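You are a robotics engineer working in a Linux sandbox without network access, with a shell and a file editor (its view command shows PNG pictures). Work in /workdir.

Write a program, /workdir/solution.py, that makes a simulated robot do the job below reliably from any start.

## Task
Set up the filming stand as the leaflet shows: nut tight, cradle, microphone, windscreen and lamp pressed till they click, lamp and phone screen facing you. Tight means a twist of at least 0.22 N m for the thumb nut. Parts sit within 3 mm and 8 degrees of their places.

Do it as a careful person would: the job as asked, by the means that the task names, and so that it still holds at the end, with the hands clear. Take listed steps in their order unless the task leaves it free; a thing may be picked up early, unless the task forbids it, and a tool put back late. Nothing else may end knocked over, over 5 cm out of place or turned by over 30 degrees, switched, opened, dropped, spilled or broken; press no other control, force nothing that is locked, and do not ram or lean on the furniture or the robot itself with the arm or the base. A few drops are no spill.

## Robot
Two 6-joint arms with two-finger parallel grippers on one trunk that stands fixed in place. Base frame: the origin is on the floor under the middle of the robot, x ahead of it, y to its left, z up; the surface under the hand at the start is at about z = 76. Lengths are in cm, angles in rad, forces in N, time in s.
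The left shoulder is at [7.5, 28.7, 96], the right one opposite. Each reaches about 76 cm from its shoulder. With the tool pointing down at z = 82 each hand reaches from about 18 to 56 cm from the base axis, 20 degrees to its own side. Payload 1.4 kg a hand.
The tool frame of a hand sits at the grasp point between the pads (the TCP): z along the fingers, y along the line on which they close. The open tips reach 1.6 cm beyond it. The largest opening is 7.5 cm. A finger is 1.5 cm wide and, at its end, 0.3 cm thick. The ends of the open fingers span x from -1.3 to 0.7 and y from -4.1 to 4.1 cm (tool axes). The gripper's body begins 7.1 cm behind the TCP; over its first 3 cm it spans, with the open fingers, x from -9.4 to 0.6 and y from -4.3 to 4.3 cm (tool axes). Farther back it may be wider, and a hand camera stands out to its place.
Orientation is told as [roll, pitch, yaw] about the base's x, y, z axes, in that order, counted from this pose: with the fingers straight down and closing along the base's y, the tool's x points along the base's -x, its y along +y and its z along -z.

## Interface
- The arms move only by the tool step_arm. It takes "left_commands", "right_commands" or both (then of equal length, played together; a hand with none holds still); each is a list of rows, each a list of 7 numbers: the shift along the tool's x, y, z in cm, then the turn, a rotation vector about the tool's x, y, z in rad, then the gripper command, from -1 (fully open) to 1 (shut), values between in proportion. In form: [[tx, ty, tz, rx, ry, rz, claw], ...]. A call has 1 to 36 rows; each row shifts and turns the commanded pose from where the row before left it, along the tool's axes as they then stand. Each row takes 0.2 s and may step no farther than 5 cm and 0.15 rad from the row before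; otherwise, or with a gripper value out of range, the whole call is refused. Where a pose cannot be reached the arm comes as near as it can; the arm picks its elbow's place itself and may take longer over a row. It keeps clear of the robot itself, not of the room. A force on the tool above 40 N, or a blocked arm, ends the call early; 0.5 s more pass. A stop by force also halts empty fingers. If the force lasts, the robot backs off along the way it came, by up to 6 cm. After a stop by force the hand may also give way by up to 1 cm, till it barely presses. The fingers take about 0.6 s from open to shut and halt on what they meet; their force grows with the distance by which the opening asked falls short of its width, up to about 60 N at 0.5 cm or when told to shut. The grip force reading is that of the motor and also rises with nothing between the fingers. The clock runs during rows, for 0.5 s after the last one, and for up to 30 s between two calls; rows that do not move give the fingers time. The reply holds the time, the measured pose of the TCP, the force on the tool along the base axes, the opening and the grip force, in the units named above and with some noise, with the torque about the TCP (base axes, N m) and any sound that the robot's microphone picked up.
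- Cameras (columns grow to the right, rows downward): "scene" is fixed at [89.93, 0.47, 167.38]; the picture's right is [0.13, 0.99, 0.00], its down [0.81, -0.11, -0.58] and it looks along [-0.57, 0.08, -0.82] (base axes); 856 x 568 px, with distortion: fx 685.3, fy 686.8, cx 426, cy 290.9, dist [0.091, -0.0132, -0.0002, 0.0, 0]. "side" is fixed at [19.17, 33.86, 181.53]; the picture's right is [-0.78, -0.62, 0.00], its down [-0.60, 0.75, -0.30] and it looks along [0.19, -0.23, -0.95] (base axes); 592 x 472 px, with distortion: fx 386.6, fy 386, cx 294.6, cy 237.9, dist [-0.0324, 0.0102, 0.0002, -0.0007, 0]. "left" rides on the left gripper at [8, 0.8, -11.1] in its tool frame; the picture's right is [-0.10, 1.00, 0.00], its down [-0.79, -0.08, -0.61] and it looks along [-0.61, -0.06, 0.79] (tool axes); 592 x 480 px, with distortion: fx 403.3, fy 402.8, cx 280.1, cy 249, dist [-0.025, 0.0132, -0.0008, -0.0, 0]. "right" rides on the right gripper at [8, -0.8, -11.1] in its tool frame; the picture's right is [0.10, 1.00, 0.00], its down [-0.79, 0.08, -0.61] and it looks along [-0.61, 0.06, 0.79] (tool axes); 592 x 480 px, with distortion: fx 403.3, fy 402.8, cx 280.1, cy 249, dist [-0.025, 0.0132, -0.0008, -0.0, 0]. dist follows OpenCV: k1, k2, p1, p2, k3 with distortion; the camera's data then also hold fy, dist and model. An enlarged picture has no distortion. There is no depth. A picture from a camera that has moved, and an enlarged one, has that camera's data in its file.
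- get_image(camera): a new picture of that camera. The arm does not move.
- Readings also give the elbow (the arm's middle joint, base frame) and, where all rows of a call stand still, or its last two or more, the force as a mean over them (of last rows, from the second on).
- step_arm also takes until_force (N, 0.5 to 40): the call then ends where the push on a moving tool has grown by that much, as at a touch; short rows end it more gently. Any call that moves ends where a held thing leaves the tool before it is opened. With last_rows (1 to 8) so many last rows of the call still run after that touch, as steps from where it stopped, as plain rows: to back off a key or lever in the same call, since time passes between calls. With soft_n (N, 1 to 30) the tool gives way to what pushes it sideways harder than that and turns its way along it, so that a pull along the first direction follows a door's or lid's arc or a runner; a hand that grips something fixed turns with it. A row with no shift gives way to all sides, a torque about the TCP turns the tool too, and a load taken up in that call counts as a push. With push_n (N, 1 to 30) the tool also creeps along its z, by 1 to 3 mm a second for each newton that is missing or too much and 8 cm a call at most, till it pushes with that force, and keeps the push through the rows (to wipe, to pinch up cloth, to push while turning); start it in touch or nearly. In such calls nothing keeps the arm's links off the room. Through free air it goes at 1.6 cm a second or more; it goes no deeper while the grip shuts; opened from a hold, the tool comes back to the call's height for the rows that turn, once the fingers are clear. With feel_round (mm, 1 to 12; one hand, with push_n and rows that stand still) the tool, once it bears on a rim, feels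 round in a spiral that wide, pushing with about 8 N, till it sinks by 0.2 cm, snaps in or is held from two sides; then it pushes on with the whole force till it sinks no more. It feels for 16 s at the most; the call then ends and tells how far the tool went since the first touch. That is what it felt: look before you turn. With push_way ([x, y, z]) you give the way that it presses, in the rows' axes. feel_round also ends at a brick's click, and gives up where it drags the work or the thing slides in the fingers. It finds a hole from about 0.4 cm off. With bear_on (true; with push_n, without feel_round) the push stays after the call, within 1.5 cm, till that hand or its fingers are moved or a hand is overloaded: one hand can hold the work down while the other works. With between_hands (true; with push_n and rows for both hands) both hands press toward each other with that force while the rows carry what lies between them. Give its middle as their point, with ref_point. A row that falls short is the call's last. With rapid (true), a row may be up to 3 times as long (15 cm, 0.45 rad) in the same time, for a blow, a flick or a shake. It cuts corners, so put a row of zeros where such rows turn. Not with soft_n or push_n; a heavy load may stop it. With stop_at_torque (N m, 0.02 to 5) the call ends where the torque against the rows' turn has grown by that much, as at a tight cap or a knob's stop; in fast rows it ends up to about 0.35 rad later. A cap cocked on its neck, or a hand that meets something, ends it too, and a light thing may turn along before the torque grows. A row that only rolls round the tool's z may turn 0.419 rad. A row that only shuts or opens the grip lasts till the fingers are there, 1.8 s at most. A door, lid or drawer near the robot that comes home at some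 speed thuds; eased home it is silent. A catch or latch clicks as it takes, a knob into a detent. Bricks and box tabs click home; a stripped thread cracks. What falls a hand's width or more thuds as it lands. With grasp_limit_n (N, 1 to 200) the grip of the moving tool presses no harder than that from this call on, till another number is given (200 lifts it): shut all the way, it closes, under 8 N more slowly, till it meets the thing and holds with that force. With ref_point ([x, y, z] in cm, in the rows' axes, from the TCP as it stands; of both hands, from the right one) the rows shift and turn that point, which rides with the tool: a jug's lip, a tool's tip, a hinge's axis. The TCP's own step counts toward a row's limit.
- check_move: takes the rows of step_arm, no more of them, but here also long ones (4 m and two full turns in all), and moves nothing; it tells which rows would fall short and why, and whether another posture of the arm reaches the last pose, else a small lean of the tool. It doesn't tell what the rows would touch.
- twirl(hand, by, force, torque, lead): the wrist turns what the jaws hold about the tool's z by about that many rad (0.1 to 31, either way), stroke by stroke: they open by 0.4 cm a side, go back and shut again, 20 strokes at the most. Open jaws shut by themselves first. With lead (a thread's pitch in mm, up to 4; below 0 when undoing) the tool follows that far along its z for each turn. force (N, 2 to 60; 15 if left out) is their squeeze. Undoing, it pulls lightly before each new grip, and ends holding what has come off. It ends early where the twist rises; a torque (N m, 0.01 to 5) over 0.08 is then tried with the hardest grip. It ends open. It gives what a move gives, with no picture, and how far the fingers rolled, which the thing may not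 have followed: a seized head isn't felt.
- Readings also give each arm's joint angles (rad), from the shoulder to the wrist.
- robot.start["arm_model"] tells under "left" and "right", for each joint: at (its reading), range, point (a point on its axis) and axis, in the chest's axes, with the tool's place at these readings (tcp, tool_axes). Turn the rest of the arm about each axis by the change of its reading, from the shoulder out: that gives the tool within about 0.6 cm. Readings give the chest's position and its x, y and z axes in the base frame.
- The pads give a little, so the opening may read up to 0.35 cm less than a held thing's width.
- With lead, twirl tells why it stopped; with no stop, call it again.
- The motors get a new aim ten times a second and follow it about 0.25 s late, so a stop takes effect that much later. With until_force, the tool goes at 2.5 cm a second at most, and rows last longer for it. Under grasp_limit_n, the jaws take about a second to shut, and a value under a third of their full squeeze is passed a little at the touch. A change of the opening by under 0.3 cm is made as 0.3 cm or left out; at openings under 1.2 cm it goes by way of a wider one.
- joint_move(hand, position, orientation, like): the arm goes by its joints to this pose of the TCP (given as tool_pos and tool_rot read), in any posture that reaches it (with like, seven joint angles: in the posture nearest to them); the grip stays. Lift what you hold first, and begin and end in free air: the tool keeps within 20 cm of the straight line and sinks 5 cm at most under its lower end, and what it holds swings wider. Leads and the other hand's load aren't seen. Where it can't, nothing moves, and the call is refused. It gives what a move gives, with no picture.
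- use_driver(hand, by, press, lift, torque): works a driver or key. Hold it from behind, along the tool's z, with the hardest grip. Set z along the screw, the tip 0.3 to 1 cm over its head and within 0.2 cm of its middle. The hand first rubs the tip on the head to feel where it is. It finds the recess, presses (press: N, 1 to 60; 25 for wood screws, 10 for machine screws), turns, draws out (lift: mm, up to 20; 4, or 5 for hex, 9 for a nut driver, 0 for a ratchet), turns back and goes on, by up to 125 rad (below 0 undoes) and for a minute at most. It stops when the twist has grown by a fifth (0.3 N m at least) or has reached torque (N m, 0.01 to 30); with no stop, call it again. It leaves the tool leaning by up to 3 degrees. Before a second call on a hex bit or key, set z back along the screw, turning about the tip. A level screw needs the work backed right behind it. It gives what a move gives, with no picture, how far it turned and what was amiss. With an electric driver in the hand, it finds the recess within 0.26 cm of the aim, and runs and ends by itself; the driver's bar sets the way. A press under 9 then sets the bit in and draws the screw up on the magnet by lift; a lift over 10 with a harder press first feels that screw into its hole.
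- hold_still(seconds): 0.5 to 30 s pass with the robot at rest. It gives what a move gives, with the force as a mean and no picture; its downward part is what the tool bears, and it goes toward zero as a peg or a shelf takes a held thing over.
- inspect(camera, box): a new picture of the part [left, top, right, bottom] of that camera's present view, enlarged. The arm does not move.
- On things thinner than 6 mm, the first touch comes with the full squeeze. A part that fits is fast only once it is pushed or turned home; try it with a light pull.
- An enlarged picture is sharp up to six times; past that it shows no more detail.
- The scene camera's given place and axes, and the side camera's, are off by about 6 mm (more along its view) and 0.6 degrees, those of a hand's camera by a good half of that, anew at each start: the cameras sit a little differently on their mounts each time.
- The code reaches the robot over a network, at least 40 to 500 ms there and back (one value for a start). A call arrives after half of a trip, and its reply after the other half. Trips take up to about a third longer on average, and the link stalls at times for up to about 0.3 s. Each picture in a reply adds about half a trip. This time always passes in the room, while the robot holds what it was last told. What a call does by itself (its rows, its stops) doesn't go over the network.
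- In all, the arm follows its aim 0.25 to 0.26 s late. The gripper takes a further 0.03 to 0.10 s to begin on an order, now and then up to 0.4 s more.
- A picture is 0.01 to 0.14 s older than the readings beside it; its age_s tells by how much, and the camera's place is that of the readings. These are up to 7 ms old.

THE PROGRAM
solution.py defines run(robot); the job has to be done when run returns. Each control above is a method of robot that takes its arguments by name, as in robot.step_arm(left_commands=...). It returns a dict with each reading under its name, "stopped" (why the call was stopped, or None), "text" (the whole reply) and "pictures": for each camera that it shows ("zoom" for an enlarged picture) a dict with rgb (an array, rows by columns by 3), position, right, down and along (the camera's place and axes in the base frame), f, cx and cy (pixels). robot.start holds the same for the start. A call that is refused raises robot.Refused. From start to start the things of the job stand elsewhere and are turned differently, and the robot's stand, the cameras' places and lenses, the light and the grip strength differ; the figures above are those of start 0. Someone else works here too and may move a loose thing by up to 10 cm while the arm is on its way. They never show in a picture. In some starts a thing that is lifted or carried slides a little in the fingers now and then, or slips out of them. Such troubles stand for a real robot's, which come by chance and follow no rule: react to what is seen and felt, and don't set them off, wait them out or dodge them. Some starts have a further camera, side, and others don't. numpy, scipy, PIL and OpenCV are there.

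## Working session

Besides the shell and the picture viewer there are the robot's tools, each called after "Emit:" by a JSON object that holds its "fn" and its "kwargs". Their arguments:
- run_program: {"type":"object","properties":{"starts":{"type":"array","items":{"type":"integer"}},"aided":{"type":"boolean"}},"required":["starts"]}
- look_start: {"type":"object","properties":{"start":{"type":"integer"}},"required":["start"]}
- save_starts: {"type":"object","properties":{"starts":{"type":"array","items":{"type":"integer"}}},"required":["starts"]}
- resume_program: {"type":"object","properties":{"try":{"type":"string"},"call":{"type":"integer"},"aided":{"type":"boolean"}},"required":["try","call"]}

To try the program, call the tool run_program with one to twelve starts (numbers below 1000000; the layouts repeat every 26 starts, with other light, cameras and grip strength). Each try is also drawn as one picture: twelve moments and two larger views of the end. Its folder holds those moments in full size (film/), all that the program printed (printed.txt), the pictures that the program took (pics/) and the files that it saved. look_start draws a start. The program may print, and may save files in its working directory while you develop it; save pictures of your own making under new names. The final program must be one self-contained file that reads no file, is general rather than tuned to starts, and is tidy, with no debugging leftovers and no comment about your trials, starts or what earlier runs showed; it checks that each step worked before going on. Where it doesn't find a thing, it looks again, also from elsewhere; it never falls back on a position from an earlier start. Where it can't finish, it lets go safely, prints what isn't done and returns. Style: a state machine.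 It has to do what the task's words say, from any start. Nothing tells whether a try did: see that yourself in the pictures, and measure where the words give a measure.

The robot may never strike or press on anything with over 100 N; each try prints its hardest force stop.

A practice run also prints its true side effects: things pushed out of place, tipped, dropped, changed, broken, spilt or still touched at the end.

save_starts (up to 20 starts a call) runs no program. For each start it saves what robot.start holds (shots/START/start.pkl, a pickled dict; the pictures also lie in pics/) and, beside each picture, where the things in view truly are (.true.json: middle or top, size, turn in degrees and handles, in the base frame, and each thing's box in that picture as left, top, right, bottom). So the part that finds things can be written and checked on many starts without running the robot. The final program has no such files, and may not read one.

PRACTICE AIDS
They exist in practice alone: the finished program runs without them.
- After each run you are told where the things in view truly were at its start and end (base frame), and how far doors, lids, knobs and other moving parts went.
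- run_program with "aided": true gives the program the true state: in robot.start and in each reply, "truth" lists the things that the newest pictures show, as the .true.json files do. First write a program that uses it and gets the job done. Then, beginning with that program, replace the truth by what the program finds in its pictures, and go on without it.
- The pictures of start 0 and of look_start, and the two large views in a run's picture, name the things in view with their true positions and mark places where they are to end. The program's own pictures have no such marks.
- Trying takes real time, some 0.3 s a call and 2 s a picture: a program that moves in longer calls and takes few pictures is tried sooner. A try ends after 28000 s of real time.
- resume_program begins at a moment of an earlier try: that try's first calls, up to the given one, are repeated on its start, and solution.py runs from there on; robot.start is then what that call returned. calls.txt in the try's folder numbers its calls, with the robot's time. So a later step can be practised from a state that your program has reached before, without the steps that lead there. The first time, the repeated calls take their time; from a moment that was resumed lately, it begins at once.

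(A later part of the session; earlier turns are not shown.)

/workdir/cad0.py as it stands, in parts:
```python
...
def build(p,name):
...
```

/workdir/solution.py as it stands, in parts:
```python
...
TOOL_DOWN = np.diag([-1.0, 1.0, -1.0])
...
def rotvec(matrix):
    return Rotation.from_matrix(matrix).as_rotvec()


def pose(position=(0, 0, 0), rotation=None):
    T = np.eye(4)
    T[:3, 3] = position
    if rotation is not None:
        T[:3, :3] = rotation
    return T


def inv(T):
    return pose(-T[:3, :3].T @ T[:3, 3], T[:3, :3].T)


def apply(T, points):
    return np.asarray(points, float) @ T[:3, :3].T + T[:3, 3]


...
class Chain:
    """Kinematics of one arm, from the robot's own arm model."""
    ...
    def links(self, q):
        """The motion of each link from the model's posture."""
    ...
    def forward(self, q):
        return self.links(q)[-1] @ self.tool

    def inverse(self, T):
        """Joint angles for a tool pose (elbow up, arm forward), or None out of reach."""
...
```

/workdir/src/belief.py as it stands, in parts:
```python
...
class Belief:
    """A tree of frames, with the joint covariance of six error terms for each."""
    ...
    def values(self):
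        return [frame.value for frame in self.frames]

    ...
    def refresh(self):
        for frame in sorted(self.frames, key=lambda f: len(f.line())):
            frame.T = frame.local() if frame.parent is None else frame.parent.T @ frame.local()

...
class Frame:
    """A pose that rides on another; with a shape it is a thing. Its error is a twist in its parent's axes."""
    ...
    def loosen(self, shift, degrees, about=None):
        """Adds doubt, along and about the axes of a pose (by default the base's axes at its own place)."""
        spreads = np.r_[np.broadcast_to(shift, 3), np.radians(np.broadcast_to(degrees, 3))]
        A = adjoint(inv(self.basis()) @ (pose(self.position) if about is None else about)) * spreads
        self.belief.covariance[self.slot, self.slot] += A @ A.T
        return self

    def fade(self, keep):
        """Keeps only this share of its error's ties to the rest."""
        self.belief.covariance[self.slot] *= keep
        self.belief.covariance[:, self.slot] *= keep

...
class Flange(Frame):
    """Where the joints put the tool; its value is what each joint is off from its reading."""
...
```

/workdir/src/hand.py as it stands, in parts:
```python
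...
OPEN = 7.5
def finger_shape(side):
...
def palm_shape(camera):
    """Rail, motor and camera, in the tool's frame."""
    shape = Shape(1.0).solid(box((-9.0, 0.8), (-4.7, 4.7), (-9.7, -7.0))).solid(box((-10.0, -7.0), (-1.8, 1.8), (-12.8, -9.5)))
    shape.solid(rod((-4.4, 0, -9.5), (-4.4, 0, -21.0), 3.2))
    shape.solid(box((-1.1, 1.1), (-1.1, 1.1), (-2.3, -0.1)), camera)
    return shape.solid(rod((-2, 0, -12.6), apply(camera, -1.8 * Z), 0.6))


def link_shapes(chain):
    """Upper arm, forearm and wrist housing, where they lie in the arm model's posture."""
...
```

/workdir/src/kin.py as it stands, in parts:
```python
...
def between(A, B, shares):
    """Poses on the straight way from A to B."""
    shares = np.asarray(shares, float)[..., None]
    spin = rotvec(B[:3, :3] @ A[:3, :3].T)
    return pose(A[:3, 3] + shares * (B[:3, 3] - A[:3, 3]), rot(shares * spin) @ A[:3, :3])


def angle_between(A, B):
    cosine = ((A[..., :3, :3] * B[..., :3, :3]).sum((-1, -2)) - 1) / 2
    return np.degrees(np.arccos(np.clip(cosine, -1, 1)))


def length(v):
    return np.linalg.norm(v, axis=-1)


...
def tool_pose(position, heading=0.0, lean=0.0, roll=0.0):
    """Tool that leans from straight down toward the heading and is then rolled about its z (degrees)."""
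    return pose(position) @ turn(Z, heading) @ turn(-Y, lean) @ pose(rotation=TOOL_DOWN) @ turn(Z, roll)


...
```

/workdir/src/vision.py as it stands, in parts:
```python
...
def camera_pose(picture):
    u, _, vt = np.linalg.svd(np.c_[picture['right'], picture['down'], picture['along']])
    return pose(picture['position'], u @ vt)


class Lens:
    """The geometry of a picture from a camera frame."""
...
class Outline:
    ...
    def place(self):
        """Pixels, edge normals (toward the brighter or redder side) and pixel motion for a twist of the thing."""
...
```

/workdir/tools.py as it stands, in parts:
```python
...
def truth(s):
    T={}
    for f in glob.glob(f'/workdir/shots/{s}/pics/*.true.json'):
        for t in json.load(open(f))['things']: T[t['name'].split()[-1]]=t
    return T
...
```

View /workdir/v/a.png

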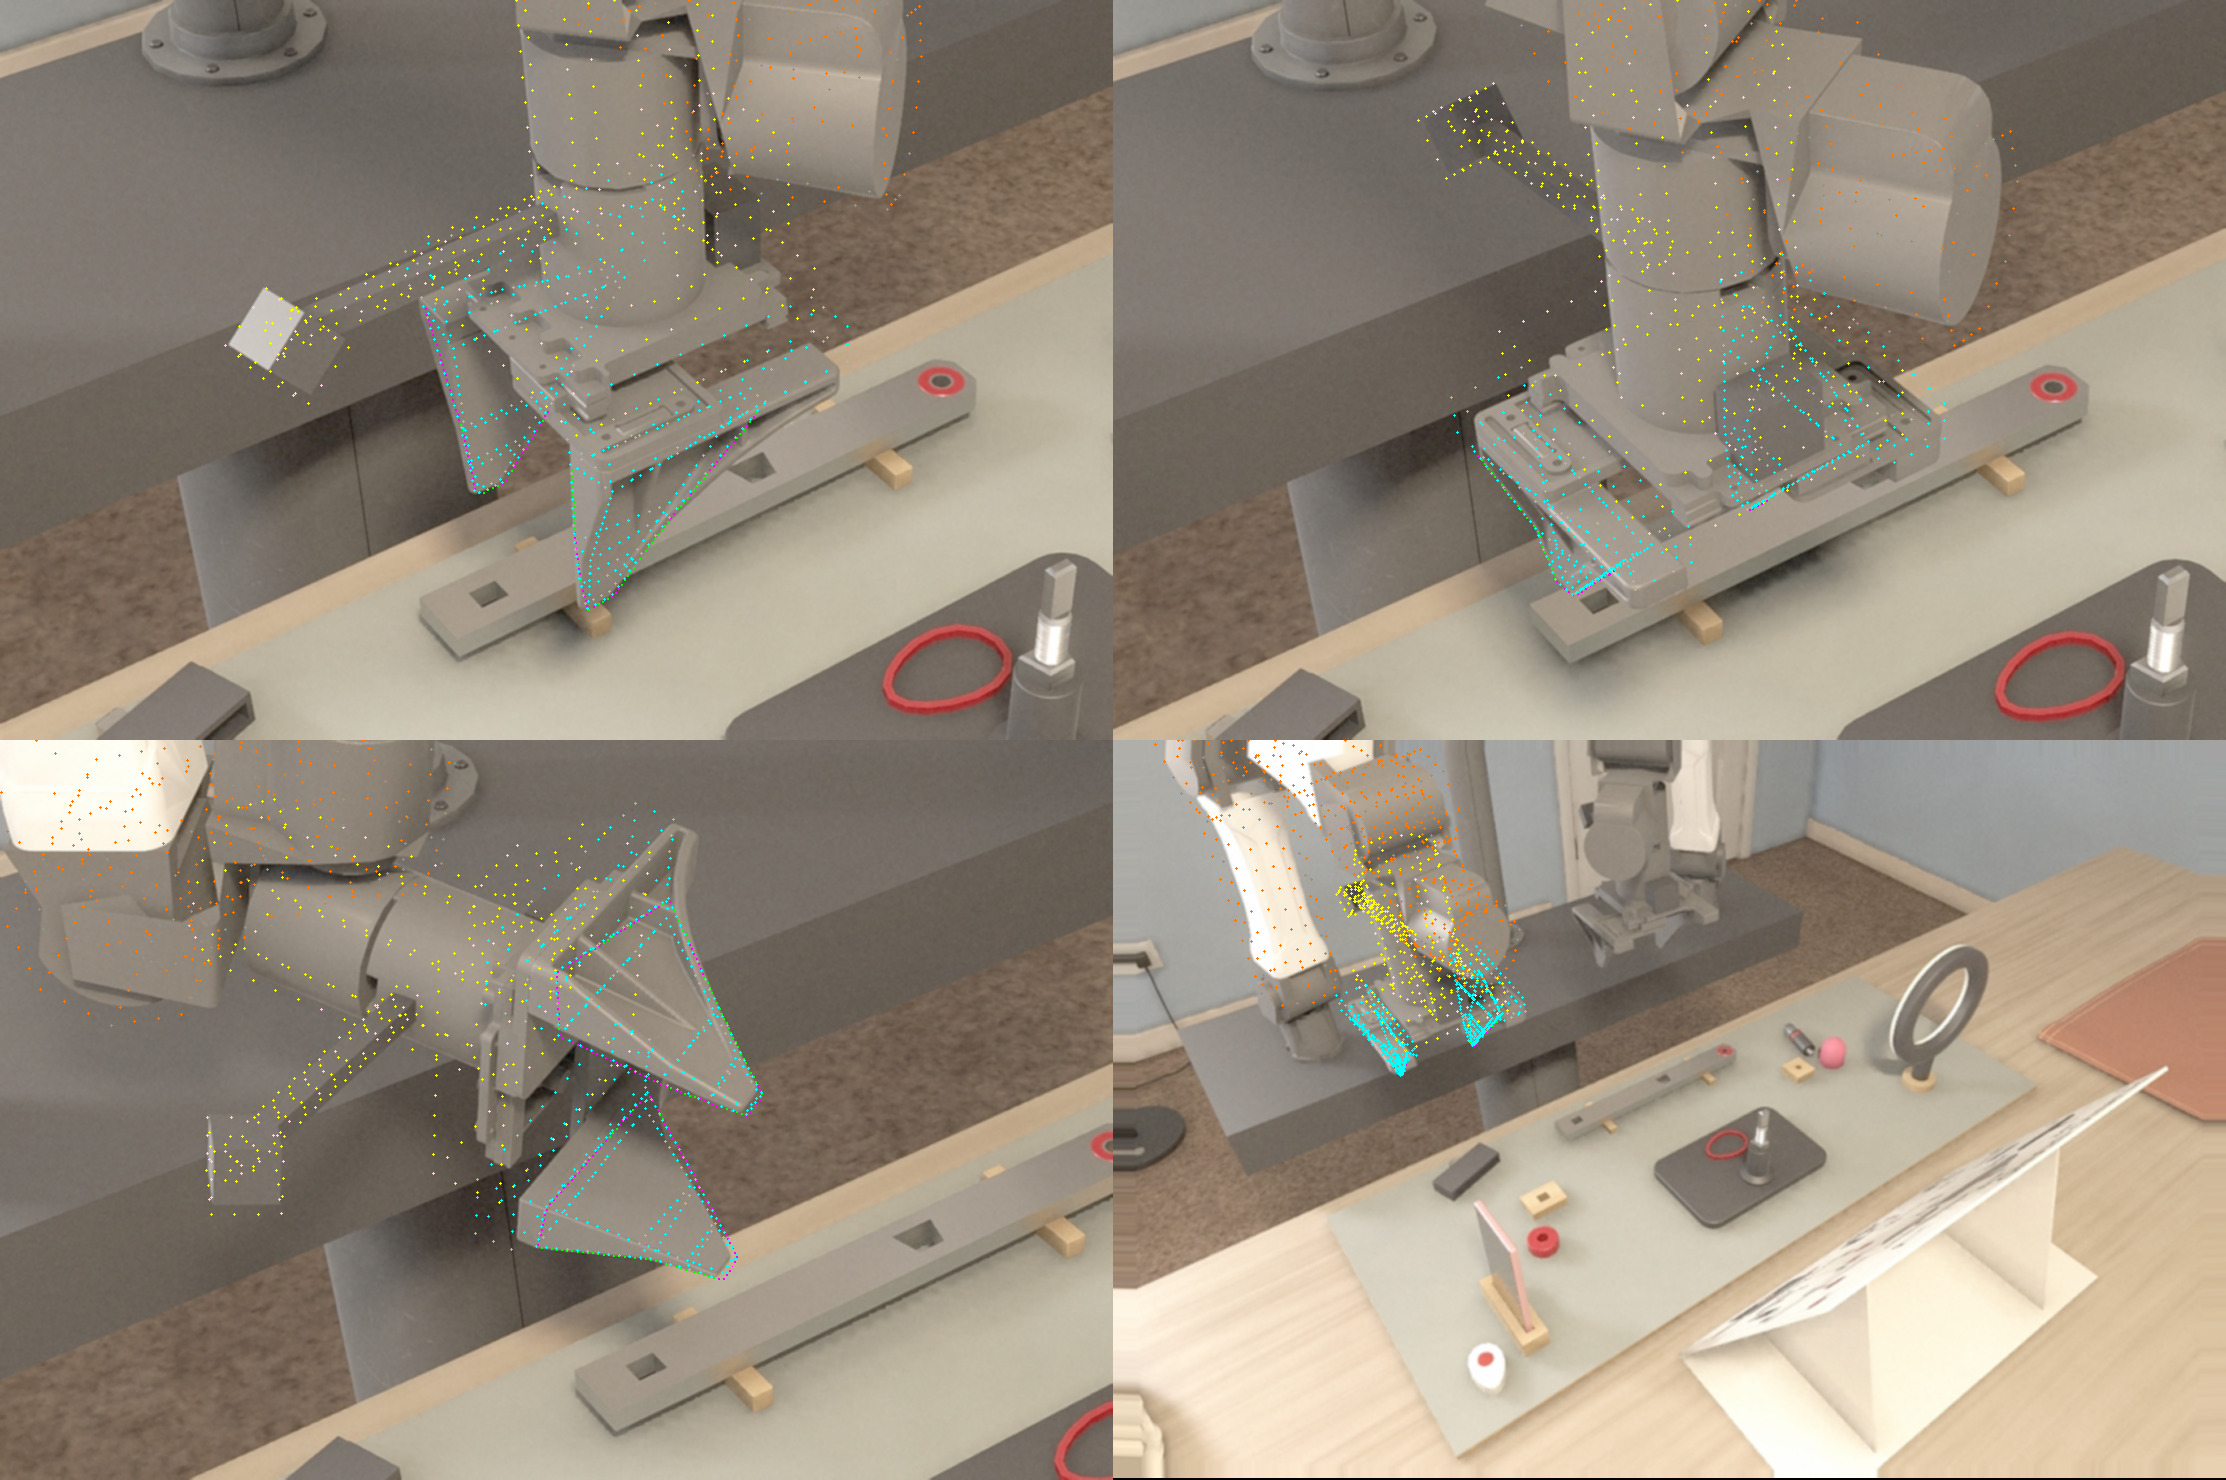

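```bash
cd /workdir && python3 - <<'E'
s=open('src/hand.py').read()
s=s.replace("-7.9)","-7.0)").replace("-6.4)","-5.7)").replace("(-9.7, -7.0)","(-9.0, -6.9)").replace("(-12.8, -9.5)","(-12.0, -8.8)").replace("(-4.4, 0, -9.5)","(-4.4, 0, -8.8)").replace("(-2, 0, -12.6)","(-2, 0, -11.8)")
open('src/hand.py','w').write(s)
E
python3 -c "
exec(open('tools.py').read())
for s in (0,12):
  for k,t in truth(s).items(): print(k,{a:b for a,b in t.items() if a not in('box','name')})
  break
print(start(3)['text'][:200], start(3).keys())
"
cat > src/arm.py <<'E'


# ---------------------------------------------------------------- moving the arms

class Setback(Exception):
    """A step went wrong in a way that another try may mend."""


class Arm:
    """One arm. Its joints are springs with friction, so each aim is led by the lag that its joint will show."""
    STIFFNESS = np.array([8000, 8000, 8000, 1000, 1000, 1000])  # N cm / rad

    def __init__(self, robot, belief, side):
        start = robot.start
        self.robot, self.belief, self.side, self.sign = robot, belief, side, 1 if side == 'left' else -1
        self.chain = Chain(start['arm_model'][side], np.array(start['chest position']))
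        self.aim = self.read_pose(start)
        mount = inv(self.aim) @ camera_pose(start['pictures'][side])
        self.base = Frame(belief, 'base').loosen(0.1, 0.05, pose(self.chain.points[0]))
        self.flange = Flange(belief, self.base, self.chain, [0.7, 0.7, 0.7, 1.8, 1.8, 2.5])
        self.hand = Frame(belief, 'palm', self.flange, shape=palm_shape(mount), blur=0.3)
        self.camera = Frame(belief, side, self.hand, mount).loosen(0.25, 0.2)
        self.fingers = [Frame(belief, 'finger', self.hand, shape=finger_shape(s), blur=0.03) for s in (1, -1)]
        self.links = [Frame(belief, 'link', self.base, shape=shape, blur=0.5) for shape in link_shapes(self.chain)]
        self.bodies = [self.hand, *self.fingers, *self.links]
        self.lens = Lens(start['pictures'][side], self.camera)
        self.lag = np.radians([[0, 0.28], [0.12, 0.58], [-0.35, 0.55], [0.15, 0.45], [0.05, 0.33], [0, 0.38]])  # sag, friction
        self.lag_doubt = np.tile(np.diag(np.radians([0.3, 0.15]) ** 2), (6, 1, 1))
        self.claw, self.held, self.clicks = -1.0, None, 0
        self.read(start)

    @property
    def q(self):
        return self.flange.reading

    def read_pose(self, reply):
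        return pose(reply[self.side + '_tool_pos'], Rotation.from_euler('xyz', reply[self.side + '_tool_rot']).as_matrix() @ TOOL_DOWN)

    def read(self, reply):
        """Takes in a reply's readings; the farther the arm went, the less its last sighting counts."""
        q = self.chain.inverse(self.read_pose(reply))
        moved = length(q - self.q)
        self.flange.reading, self.width = q, reply[self.side + '_grip_width']
        keep = math.exp(-moved / 0.6 - 0.03 * (moved > 0.001))
        self.hand.value = between(np.eye(4), self.hand.value, keep)
        self.hand.fade(keep)
        self.hand.loosen(0.1 * math.sqrt(1 - keep ** 2), 0.3 * math.sqrt(1 - keep ** 2))
        self.lag_doubt += np.diag([0.006, 0.002]) ** 2 * moved + np.diag([0.0006, 0.0002]) ** 2
        for finger, s in zip(self.fingers, (1, -1)):
            finger.value = pose(Y * s * self.width / 2)
        for link, T in zip(self.links, self.chain.links(q + self.flange.value)[1:]):
            link.value = T
        self.belief.refresh()

    def joints_for(self, T):
        """The readings at which the hand truly has this pose."""
        return self.chain.inverse(inv(self.base.T) @ T @ inv(self.hand.value)) - self.flange.value

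    def pose_at(self, q):
        return self.base.T @ self.chain.forward(q + self.flange.value) @ self.hand.value

    def send(self, aims, **options):
        """Plays these commanded poses."""
        for first in range(0, len(aims), 36):
            chunk = aims[first:first + 36]
            steps = inv(np.array([self.aim, *chunk[:-1]])) @ chunk
            rows = np.c_[steps[:, :3, 3], rotvec(steps[:, :3, :3]), np.full(len(steps), self.claw)]
            reply = self.robot.step_arm(**{self.side + '_commands': rows.tolist()}, **options)
            self.read(reply)
            self.aim = chunk[-1]
            self.clicks += 'click' in reply['text']
            if reply['stopped']:
                self.aim = self.read_pose(reply)
                raise Setback(f"the {self.side} arm was stopped: {reply['stopped']}")

    def follow(self, path, load=None):
        """Follows a path of readings; load is how far the joints are to be wound up against a contact."""
        sag, friction = self.lag.T
        before, anchor, last = self.q, self.q, self.chain.inverse(self.aim)
        way = np.clip((last - self.q - sag) / friction, -1, 1)
        commands = []
        for k, target in enumerate(path):
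            moves = np.abs(target - anchor) > 0.0006
            way, anchor = np.where(moves, np.sign(target - anchor), way), np.where(moves, target, anchor)
            command = target + sag + way * friction + (0 if load is None else np.broadcast_to(load, np.shape(path))[k])
            command = np.clip(command, self.chain.limits[:, 0] + 0.01, self.chain.limits[:, 1] - 0.01)
            A, B = self.chain.forward(np.array([last, command]))
            pieces = 1 + int(max(length(A[:3, 3] - B[:3, 3]) / 4.5, angle_between(A, B) / 7.8))
            commands.extend(np.linspace(last, command, pieces + 1)[1:])
            last = command
        self.send(self.chain.forward(np.array(commands + [last])))
        if load is None:
            for j in np.flatnonzero((np.abs(way) == 1) & (np.abs(self.q - before) > 0.003)):
                row = np.array([1, way[j]])
                gain = self.lag_doubt[j] @ row / (row @ self.lag_doubt[j] @ row + 0.002 ** 2)
                self.lag[j] += gain * np.clip(last[j] - self.q[j] - row @ self.lag[j], -0.02, 0.02)
                self.lag_doubt[j] -= np.outer(gain, row @ self.lag_doubt[j])
            self.lag[:, 1] = np.clip(self.lag[:, 1], 0.002, 0.025)

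    def line(self, T, pace=1.0):
        """The readings on a straight way of the hand, with at most this many cm to a row."""
        rows = 1 + int(max(length(T[:3, 3] - self.hand.position), angle_between(T, self.hand.T) / 4) / pace)
        return self.joints_for(between(self.hand.T, T, np.arange(1, rows + 1) / rows))

    def settle(self, T, point=None, within=0.05, tries=6):
        """Nudges the hand to a pose, till a point that rides with it (by default the TCP) is this near its place."""
        point = np.zeros(3) if point is None else apply(inv(self.hand.T), point)
        for _ in range(tries):
            if length(apply(T, point) - apply(self.hand.T, point)) < within and angle_between(T, self.hand.T) < 0.5 + 4 * within:
                return True
            self.follow(self.line(T))
        return False

    def grip(self, width, force=None):
        self.claw = float(np.clip(1 - 2 * width / OPEN, -1, 1))
        self.send(np.array([self.aim] * 2), **({'grasp_limit_n': force} if force else {}))
E
cat > exp.py <<'E'


def run(robot):
    B=Belief(); arms={h:Arm(robot,B,h) for h in HANDS}; out=open('log.txt','w'); np.set_printoptions(precision=2,suppress=True,linewidth=170)
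    def go(a,T):
        q=a.joints_for(T); n=int(max(np.abs(q-a.q).max()/0.06,length(T[:3,3]-a.hand.position)/2.5))+2
        s=(1-np.cos(np.linspace(0,np.pi,int(n*1.3)+1)[1:]))/2
        a.follow(a.q+s[:,None]*(q-a.q))
    def err(a,T): return np.r_[(a.hand.position-T[:3,3])*10,angle_between(T,a.hand.T)]
    for a in arms.values(): go(a,tool_pose([20,36*a.sign,101],10*a.sign,15))
    a=arms['right']
    for T in (tool_pose([36,-12,90],10,15),tool_pose([48,-8,93],30,45),tool_pose([44,-12,97],90,60),tool_pose([50,-14,100],0,90,90),tool_pose([30,-20,90],-50,-10)):
        go(a,T); print('far',err(a,T),np.degrees(a.lag.T).ravel(),file=out)
        for d in ([0,0,0],[.15,0,0],[0,.15,0],[-.2,-.1,0],[0,0,-1.5],[0,0,-.6],[0,0,1],[.1,.1,-.8]):
            T=pose(d)@T; es=[]
            for k in range(4):
                a.follow(a.line(T,0.5)); es.append(err(a,T))
                if length(es[-1][:3])<0.4: break
            print(d,*[e.round(1) for e in es],file=out)
E
cat > build.sh <<'E'
#!/bin/bash
# build.sh [extra files] -> solution.py
cd /workdir; F=""; for f in head kin shape parts hand belief vision arm world plan job; do [ -f src/$f.py ] && F="$F src/$f.py"; done; cat $F "$@" > solution.py; python3 -m py_compile solution.py
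E
chmod +x build.sh; ./build.sh exp.py
```

```text
remote {'centre': [50.0, -29.2, 77.5], 'size': [5.0, 3.3, 1.3], 'yaw': 6.0, 'tilt': 0, 'foot_top_z': [76.9, 78.2]}
bar {'centre': [30.0, 9.0, 78.4], 'size': [27.8, 3.0, 1.0], 'yaw': -90.0, 'tilt': 0, 'foot_top_z': [77.9, 78.9]}
phone {'centre': [49.5, -22.0, 84.2], 'size': [7.2, 0.8, 14.7], 'yaw': 0.0, 'tilt': 0, 'foot_top_z': [76.9, 91.6]}
nut {'centre': [55.0, -9.8, 77.6], 'size': [3.5, 3.5, 1.5], 'yaw': 160.0, 'tilt': 0, 'foot_top_z': [76.9, 78.4]}
cradle {'centre': [46.8, -7.5, 77.7], 'size': [7.9, 1.6, 4.1], 'yaw': 170.0, 'tilt': 90, 'foot_top_z': [76.9, 78.5]}
microphone {'centre': [42.3, 27.5, 77.9], 'size': [2.1, 2.1, 7.1], 'yaw': 114.0, 'tilt': 90, 'foot_top_z': [76.9, 79.0]}
windscreen {'centre': [32.3, 38.5, 78.9], 'size': [3.4, 3.4, 4.0], 'yaw': -63.0, 'tilt': 0, 'foot_top_z': [76.9, 80.9]}
lamp {'centre': [49.0, 40.0, 87.6], 'size': [16.0, 2.4, 19.1], 'yaw': -90.0, 'tilt': 0, 'foot_top_z': [78.1, 97.2]}
board {'centre': [42.0, 10.0, 78.0], 'size': [86.0, 34.0, 4.1], 'yaw': -90.0, 'tilt': 0, 'foot_top_z': [76.0, 80.1]}
foot {'centre': [47.0, 10.0, 82.6], 'size': [19.0, 12.0, 11.4], 'yaw': -90.0, 'tilt': 0, 'foot_top_z': [76.9, 88.3]}
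clock: 0.0
left_tool_pos: [27.31, 2.52, 99.25]
left_tool_rot: [-0.003, -0.011, -0.005]
left_wrist_force: [-0.8, 1.2, 0.4]
left_ft_torque: [-0.02, 0.02, 0.01]
left_grip_width: 7.52
left_grasp_force: 0. dict_keys(['stopped', 'text', 'clock', 'left_tool_pos', 'left_tool_rot', 'left_wrist_force', 'left_ft_torque', 'left_grip_width', 'left_grasp_force', 'left_joint angles', 'left_elbow', 'right_tool_pos', 'right_tool_rot', 'right_wrist_force', 'right_ft_torque', 'right_grip_width', 'right_grasp_force', 'right_joint angles', 'right_elbow', 'chest position', 'chest axes', 'pictures', 'arm_model'])
```

Emit:
{"fn": "run_program", "kwargs": {"starts": [1]}}

```text
start 1: the program ran to its end; ended at 202 s after 158 calls; force stops 0; side effects: none; picture: runs/012_start1/film.png
truly, at the start (base frame, cm): shutter remote middle [38.5, -27.2, 77.5], turned -168.0 degrees; cross bar middle [30.0, 4.0, 78.4], turned -90.0 degrees; pink phone middle [49.5, -27.0, 84.2], turned 0.0 degrees; thumb nut middle [44.1, -19.3, 77.6], turned 135.0 degrees; phone cradle middle [30.4, -26.4, 77.7], turned -86.0 degrees; microphone middle [45.0, 27.9, 77.9], turned 15.0 degrees; foam windscreen middle [31.0, 31.3, 78.9], turned -55.0 degrees; small ring lamp middle [49.0, 35.0, 87.6], turned -90.0 degrees; filming stand work board middle [42.0, 5.0, 78.0], turned -90.0 degrees; filming stand foot middle [47.0, 5.0, 82.6], turned -90.0 degrees
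truly, at the end (base frame, cm): shutter remote middle [38.5, -27.2, 77.5], turned -168.0 degrees; cross bar middle [30.0, 4.0, 78.4], turned -90.0 degrees; pink phone middle [49.5, -27.0, 84.2], turned 0.0 degrees; thumb nut middle [44.1, -19.3, 77.6], turned 135.0 degrees; phone cradle middle [30.4, -26.4, 77.7], turned -86.0 degrees; microphone middle [45.0, 27.9, 77.9], turned 15.0 degrees; foam windscreen middle [31.0, 31.3, 78.9], turned -55.0 degrees; small ring lamp middle [49.0, 35.0, 87.6], turned -90.0 degrees; filming stand work board middle [42.0, 5.0, 78.0], turned -90.0 degrees; filming stand foot middle [47.0, 5.0, 82.6], turned -90.0 degrees
```

```bash
cd /workdir; cat runs/012_start1/log.txt
```

```text
far [-0.2  -0.39 -0.7   0.41] [-0.13 -0.1   0.04 -0.08  0.03 -0.2   0.36  0.53  0.55  0.48  0.43  0.45]
[0, 0, 0] [ 0.1  0.5 -1.4  0.3] [-0.9 -1.2 -0.8  0.3] [-1.4 -0.9 -1.1  0.4] [ 0.5  0.1 -0.4  0.3]
[0.15, 0, 0] [-1.3 -1.9 -0.6  0.4] [-0.6  0.5  0.2  0.3] [ 0.3 -0.8 -0.6  0.2] [-1.2  0.5 -0.3  0.1]
[0, 0.15, 0] [-1.8 -0.5  0.   0.4] [-0.1  0.  -0.1  0.2]
[-0.2, -0.1, 0] [ 0.2 -0.3 -1.8  0.3] [-0.2  0.3 -1.9  0.4] [-1.  -1.1 -1.2  0.3] [-0.4  0.  -0.5  0.1]
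[0, 0, -1.5] [ 0.2 -1.4  1.   0.2] [-1.1 -0.9 -0.9  0.3] [-0.8  0.1 -0.8  0.4] [-0.4 -0.1 -0.4  0.2]
[0, 0, -0.6] [1.5 0.2 1.2 0.2] [-0.2  0.  -0.3  0.1]
[0, 0, 1] [-1.2 -0.5 -1.7  0.6] [0.7 0.7 1.3 0.3] [0.8 0.6 0.6 0.2] [-0.4 -1.1 -1.2  0.4]
[0.1, 0.1, -0.8] [-0.2  0.1 -0.4  0.4] [ 0.1  0.8 -0.2  0.1] [1.  0.3 1.2 0.6] [0.2 0.5 0.7 0.4]
far [-2.6   0.81 -1.5   0.5 ] [-0.11 -0.06 -0.16 -0.28 -0.24 -0.27  0.16  0.59  0.46  0.37  0.21  0.2 ]
[0, 0, 0] [-0.1  0.   0.5  0.3] [ 1.   0.2 -0.3  0.5] [-2.3 -1.3 -2.7  0.7] [0.7 0.4 1.2 0.1]
[0.15, 0, 0] [-0.3 -0.6  0.7  0.2] [-1.   0.  -0.6  0.1] [-0.2 -1.1 -0.8  0.1] [-1.5  0.  -0.7  0.3]
[0, 0.15, 0] [-0.9 -1.3 -0.6  0.2] [-0.9 -1.3 -0.6  0.2] [-0.9 -1.3 -0.6  0.2] [-0.9 -1.3 -0.6  0.2]
[-0.2, -0.1, 0] [1.7 0.2 0.3 0.2] [1.7 0.2 0.3 0.2] [1.7 0.2 0.3 0.2] [1.7 0.2 0.3 0.2]
[0, 0, -1.5] [1.  0.  2.  0.5] [ 0.2 -0.2  0.6  0.1] [ 0.3 -0.2  0.6  0.1] [ 0.3 -0.2  0.6  0.1]
[0, 0, -0.6] [1.5 0.1 1.4 0.3] [-0.7 -1.2 -2.4  0.4] [-0.4 -1.2 -1.6  0.3] [-0.5 -0.9 -1.6  0.3]
[0, 0, 1] [-0.8 -0.8 -4.   0.4] [ 0.2 -0.8  0.2  0.1] [ 0.3 -0.1  1.2  0.2] [ 0.4 -0.7  0.3  0.1]
[0.1, 0.1, -0.8] [ 0.5 -0.7  1.4  0.2] [ 0.1 -0.6 -1.4  0.2] [ 0.7 -0.5  0.1  0.1] [1.1 0.2 1.1 0.2]
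far [ 1.5  -0.79 -2.    0.5 ] [-0.12 -0.26 -0.22  0.32 -0.52 -0.21  0.11  0.7   0.32  0.13  0.19  0.19]
[0, 0, 0] [-1.1 -0.9  0.1  0.4] [-1.1  0.5 -0.   0.3] [ 2.2 -0.2  1.1  0.5] [1.4 0.8 2.4 0.6]
[0.15, 0, 0] [ 1.  -0.3  1.2  0.3] [1.9 0.4 0.8 0.5] [ 0.3  0.2 -0.9  0.2] [-0.5  0.4 -0.9  0.2]
[0, 0.15, 0] [ 0.1 -0.6  0.8  0.2] [-0.2 -0.2  1.3  0.2] [1.5 0.4 1.1 0.4] [-0.7 -0.3  0.1  0.2]
[-0.2, -0.1, 0] [ 0.9 -0.1 -0.   0.1] [0.8 0.1 0.4 0.1] [0.8 0.1 0.4 0.1] [0.8 0.1 0.4 0.1]
[0, 0, -1.5] [-0.2 -0.5  1.4  0.1] [-0.5 -0.5  0.8  0.3] [-0.5 -0.4 -0.8  0.2] [-0.7  0.  -0.2  0.2]
[0, 0, -0.6] [ 0.8 -0.2  2.8  0.3] [ 0.2 -0.5  1.9  0.3] [-0.3  0.3  0.9  0.2] [-0.3  0.3  0.9  0.2]
[0, 0, 1] [-0.5 -0.1 -2.8  0.2] [-0.1  0.3 -1.1  0.2] [-0.9 -0.4  0.7  0.2] [1.  0.1 2.2 0.3]
[0.1, 0.1, -0.8] [-0.  -0.9  1.9  0.3] [ 0.1 -0.5  0.2  0.2] [ 0.1 -0.5  0.2  0.2] [ 0.1 -0.6  0.3  0.2]
far [0.5  0.5  0.5  0.35] [-0.06  0.13  0.   -0.38 -0.15  0.03  0.13  0.74  0.46  0.33  0.24  0.11]
[0, 0, 0] [-0.4 -0.5 -1.4  0.3] [-0.4  0.4  0.8  0.3] [-0.1 -0.6  1.2  0.4] [0.1 0.2 1.2 0.3]
[0.15, 0, 0] [-0.1 -1.3 -5.   0.8] [-0.2  0.6  0.6  0.3] [-0.3  0.5  1.4  0.3] [-0.2  1.1 -1.9  0.3]
[0, 0.15, 0] [ 0.2  0.3 -0.6  0.2] [ 0.1  0.2 -0.1  0.2]
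[-0.2, -0.1, 0] [ 0.2  0.7 -1.   0.2] [-0.6  0.4 -1.   0.2] [-0.7  0.4 -1.1  0.4] [-0.2  0.7  2.   0.6]
[0, 0, -1.5] [-0.   0.8 -1.1  0.5] [ 0.2  0.6 -1.3  0.3] [-0.   0.8  0.9  0.3] [-0.   0.5  0.6  0.3]
[0, 0, -0.6] [0.1 1.1 0.5 0.3] [-0.2  0.1 -0.2  0.3]
[0, 0, 1] [0.1 0.8 0.1 0.3] [-0.   0.5  0.4  0.3] [-0.3  0.7  0.4  0.3] [0.1 0.  1.  0.3]
[0.1, 0.1, -0.8] [-0.2  0.2 -1.   0.4] [-0.2  0.2 -1.   0.4] [-0.2  0.2 -1.   0.4] [-0.2  0.2 -1.   0.4]
far [ 0.1  -0.19  0.6   0.24] [-0.02 -0.05  0.03 -0.11 -0.33 -0.09  0.12  0.6   0.42  0.39  0.18  0.15]
[0, 0, 0] [ 1.4  0.5 -0.   0.4] [-0.3  0.7 -0.4  0.3] [-0.9  0.2 -0.8  0.4] [-0.3  0.2 -1.   0.1]
[0.15, 0, 0] [-1.3 -0.3 -0.7  0.4] [-0.8  0.7 -0.   0.1] [-0.4 -0.1  0.5  0.2] [-0.9  0.1  0.2  0.2]
[0, 0.15, 0] [-0.5 -0.6 -0.6  0.4] [-0.3 -0.4 -0.5  0.3] [-0.3 -0.4 -0.5  0.3] [-0.3 -0.4 -0.5  0.3]
[-0.2, -0.1, 0] [0.  0.  0.1 0.2]
[0, 0, -1.5] [0.4 0.3 0.7 0.1] [0.4 0.3 0.7 0.1] [0.4 0.3 0.7 0.1] [0.4 0.3 0.7 0.1]
[0, 0, -0.6] [-0.6  0.   0.6  0. ] [-0.3 -0.5 -0.7  0.3] [ 1.  -0.3 -0.7  0.2] [ 0.  -0.4 -0.2  0.1]
[0, 0, 1] [-0.7 -0.3 -1.6  0.3] [ 0.  -0.1 -0.5  0.3] [1.  0.  1.  0.3] [ 0.2  0.  -0.6  0.3]
[0.1, 0.1, -0.8] [ 0.4 -0.4  1.5  0.3] [-0.2 -0.5  0.4  0.2] [-0.1 -0.4  0.3  0.1] [-0.1 -0.4  0.3  0.1]
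```

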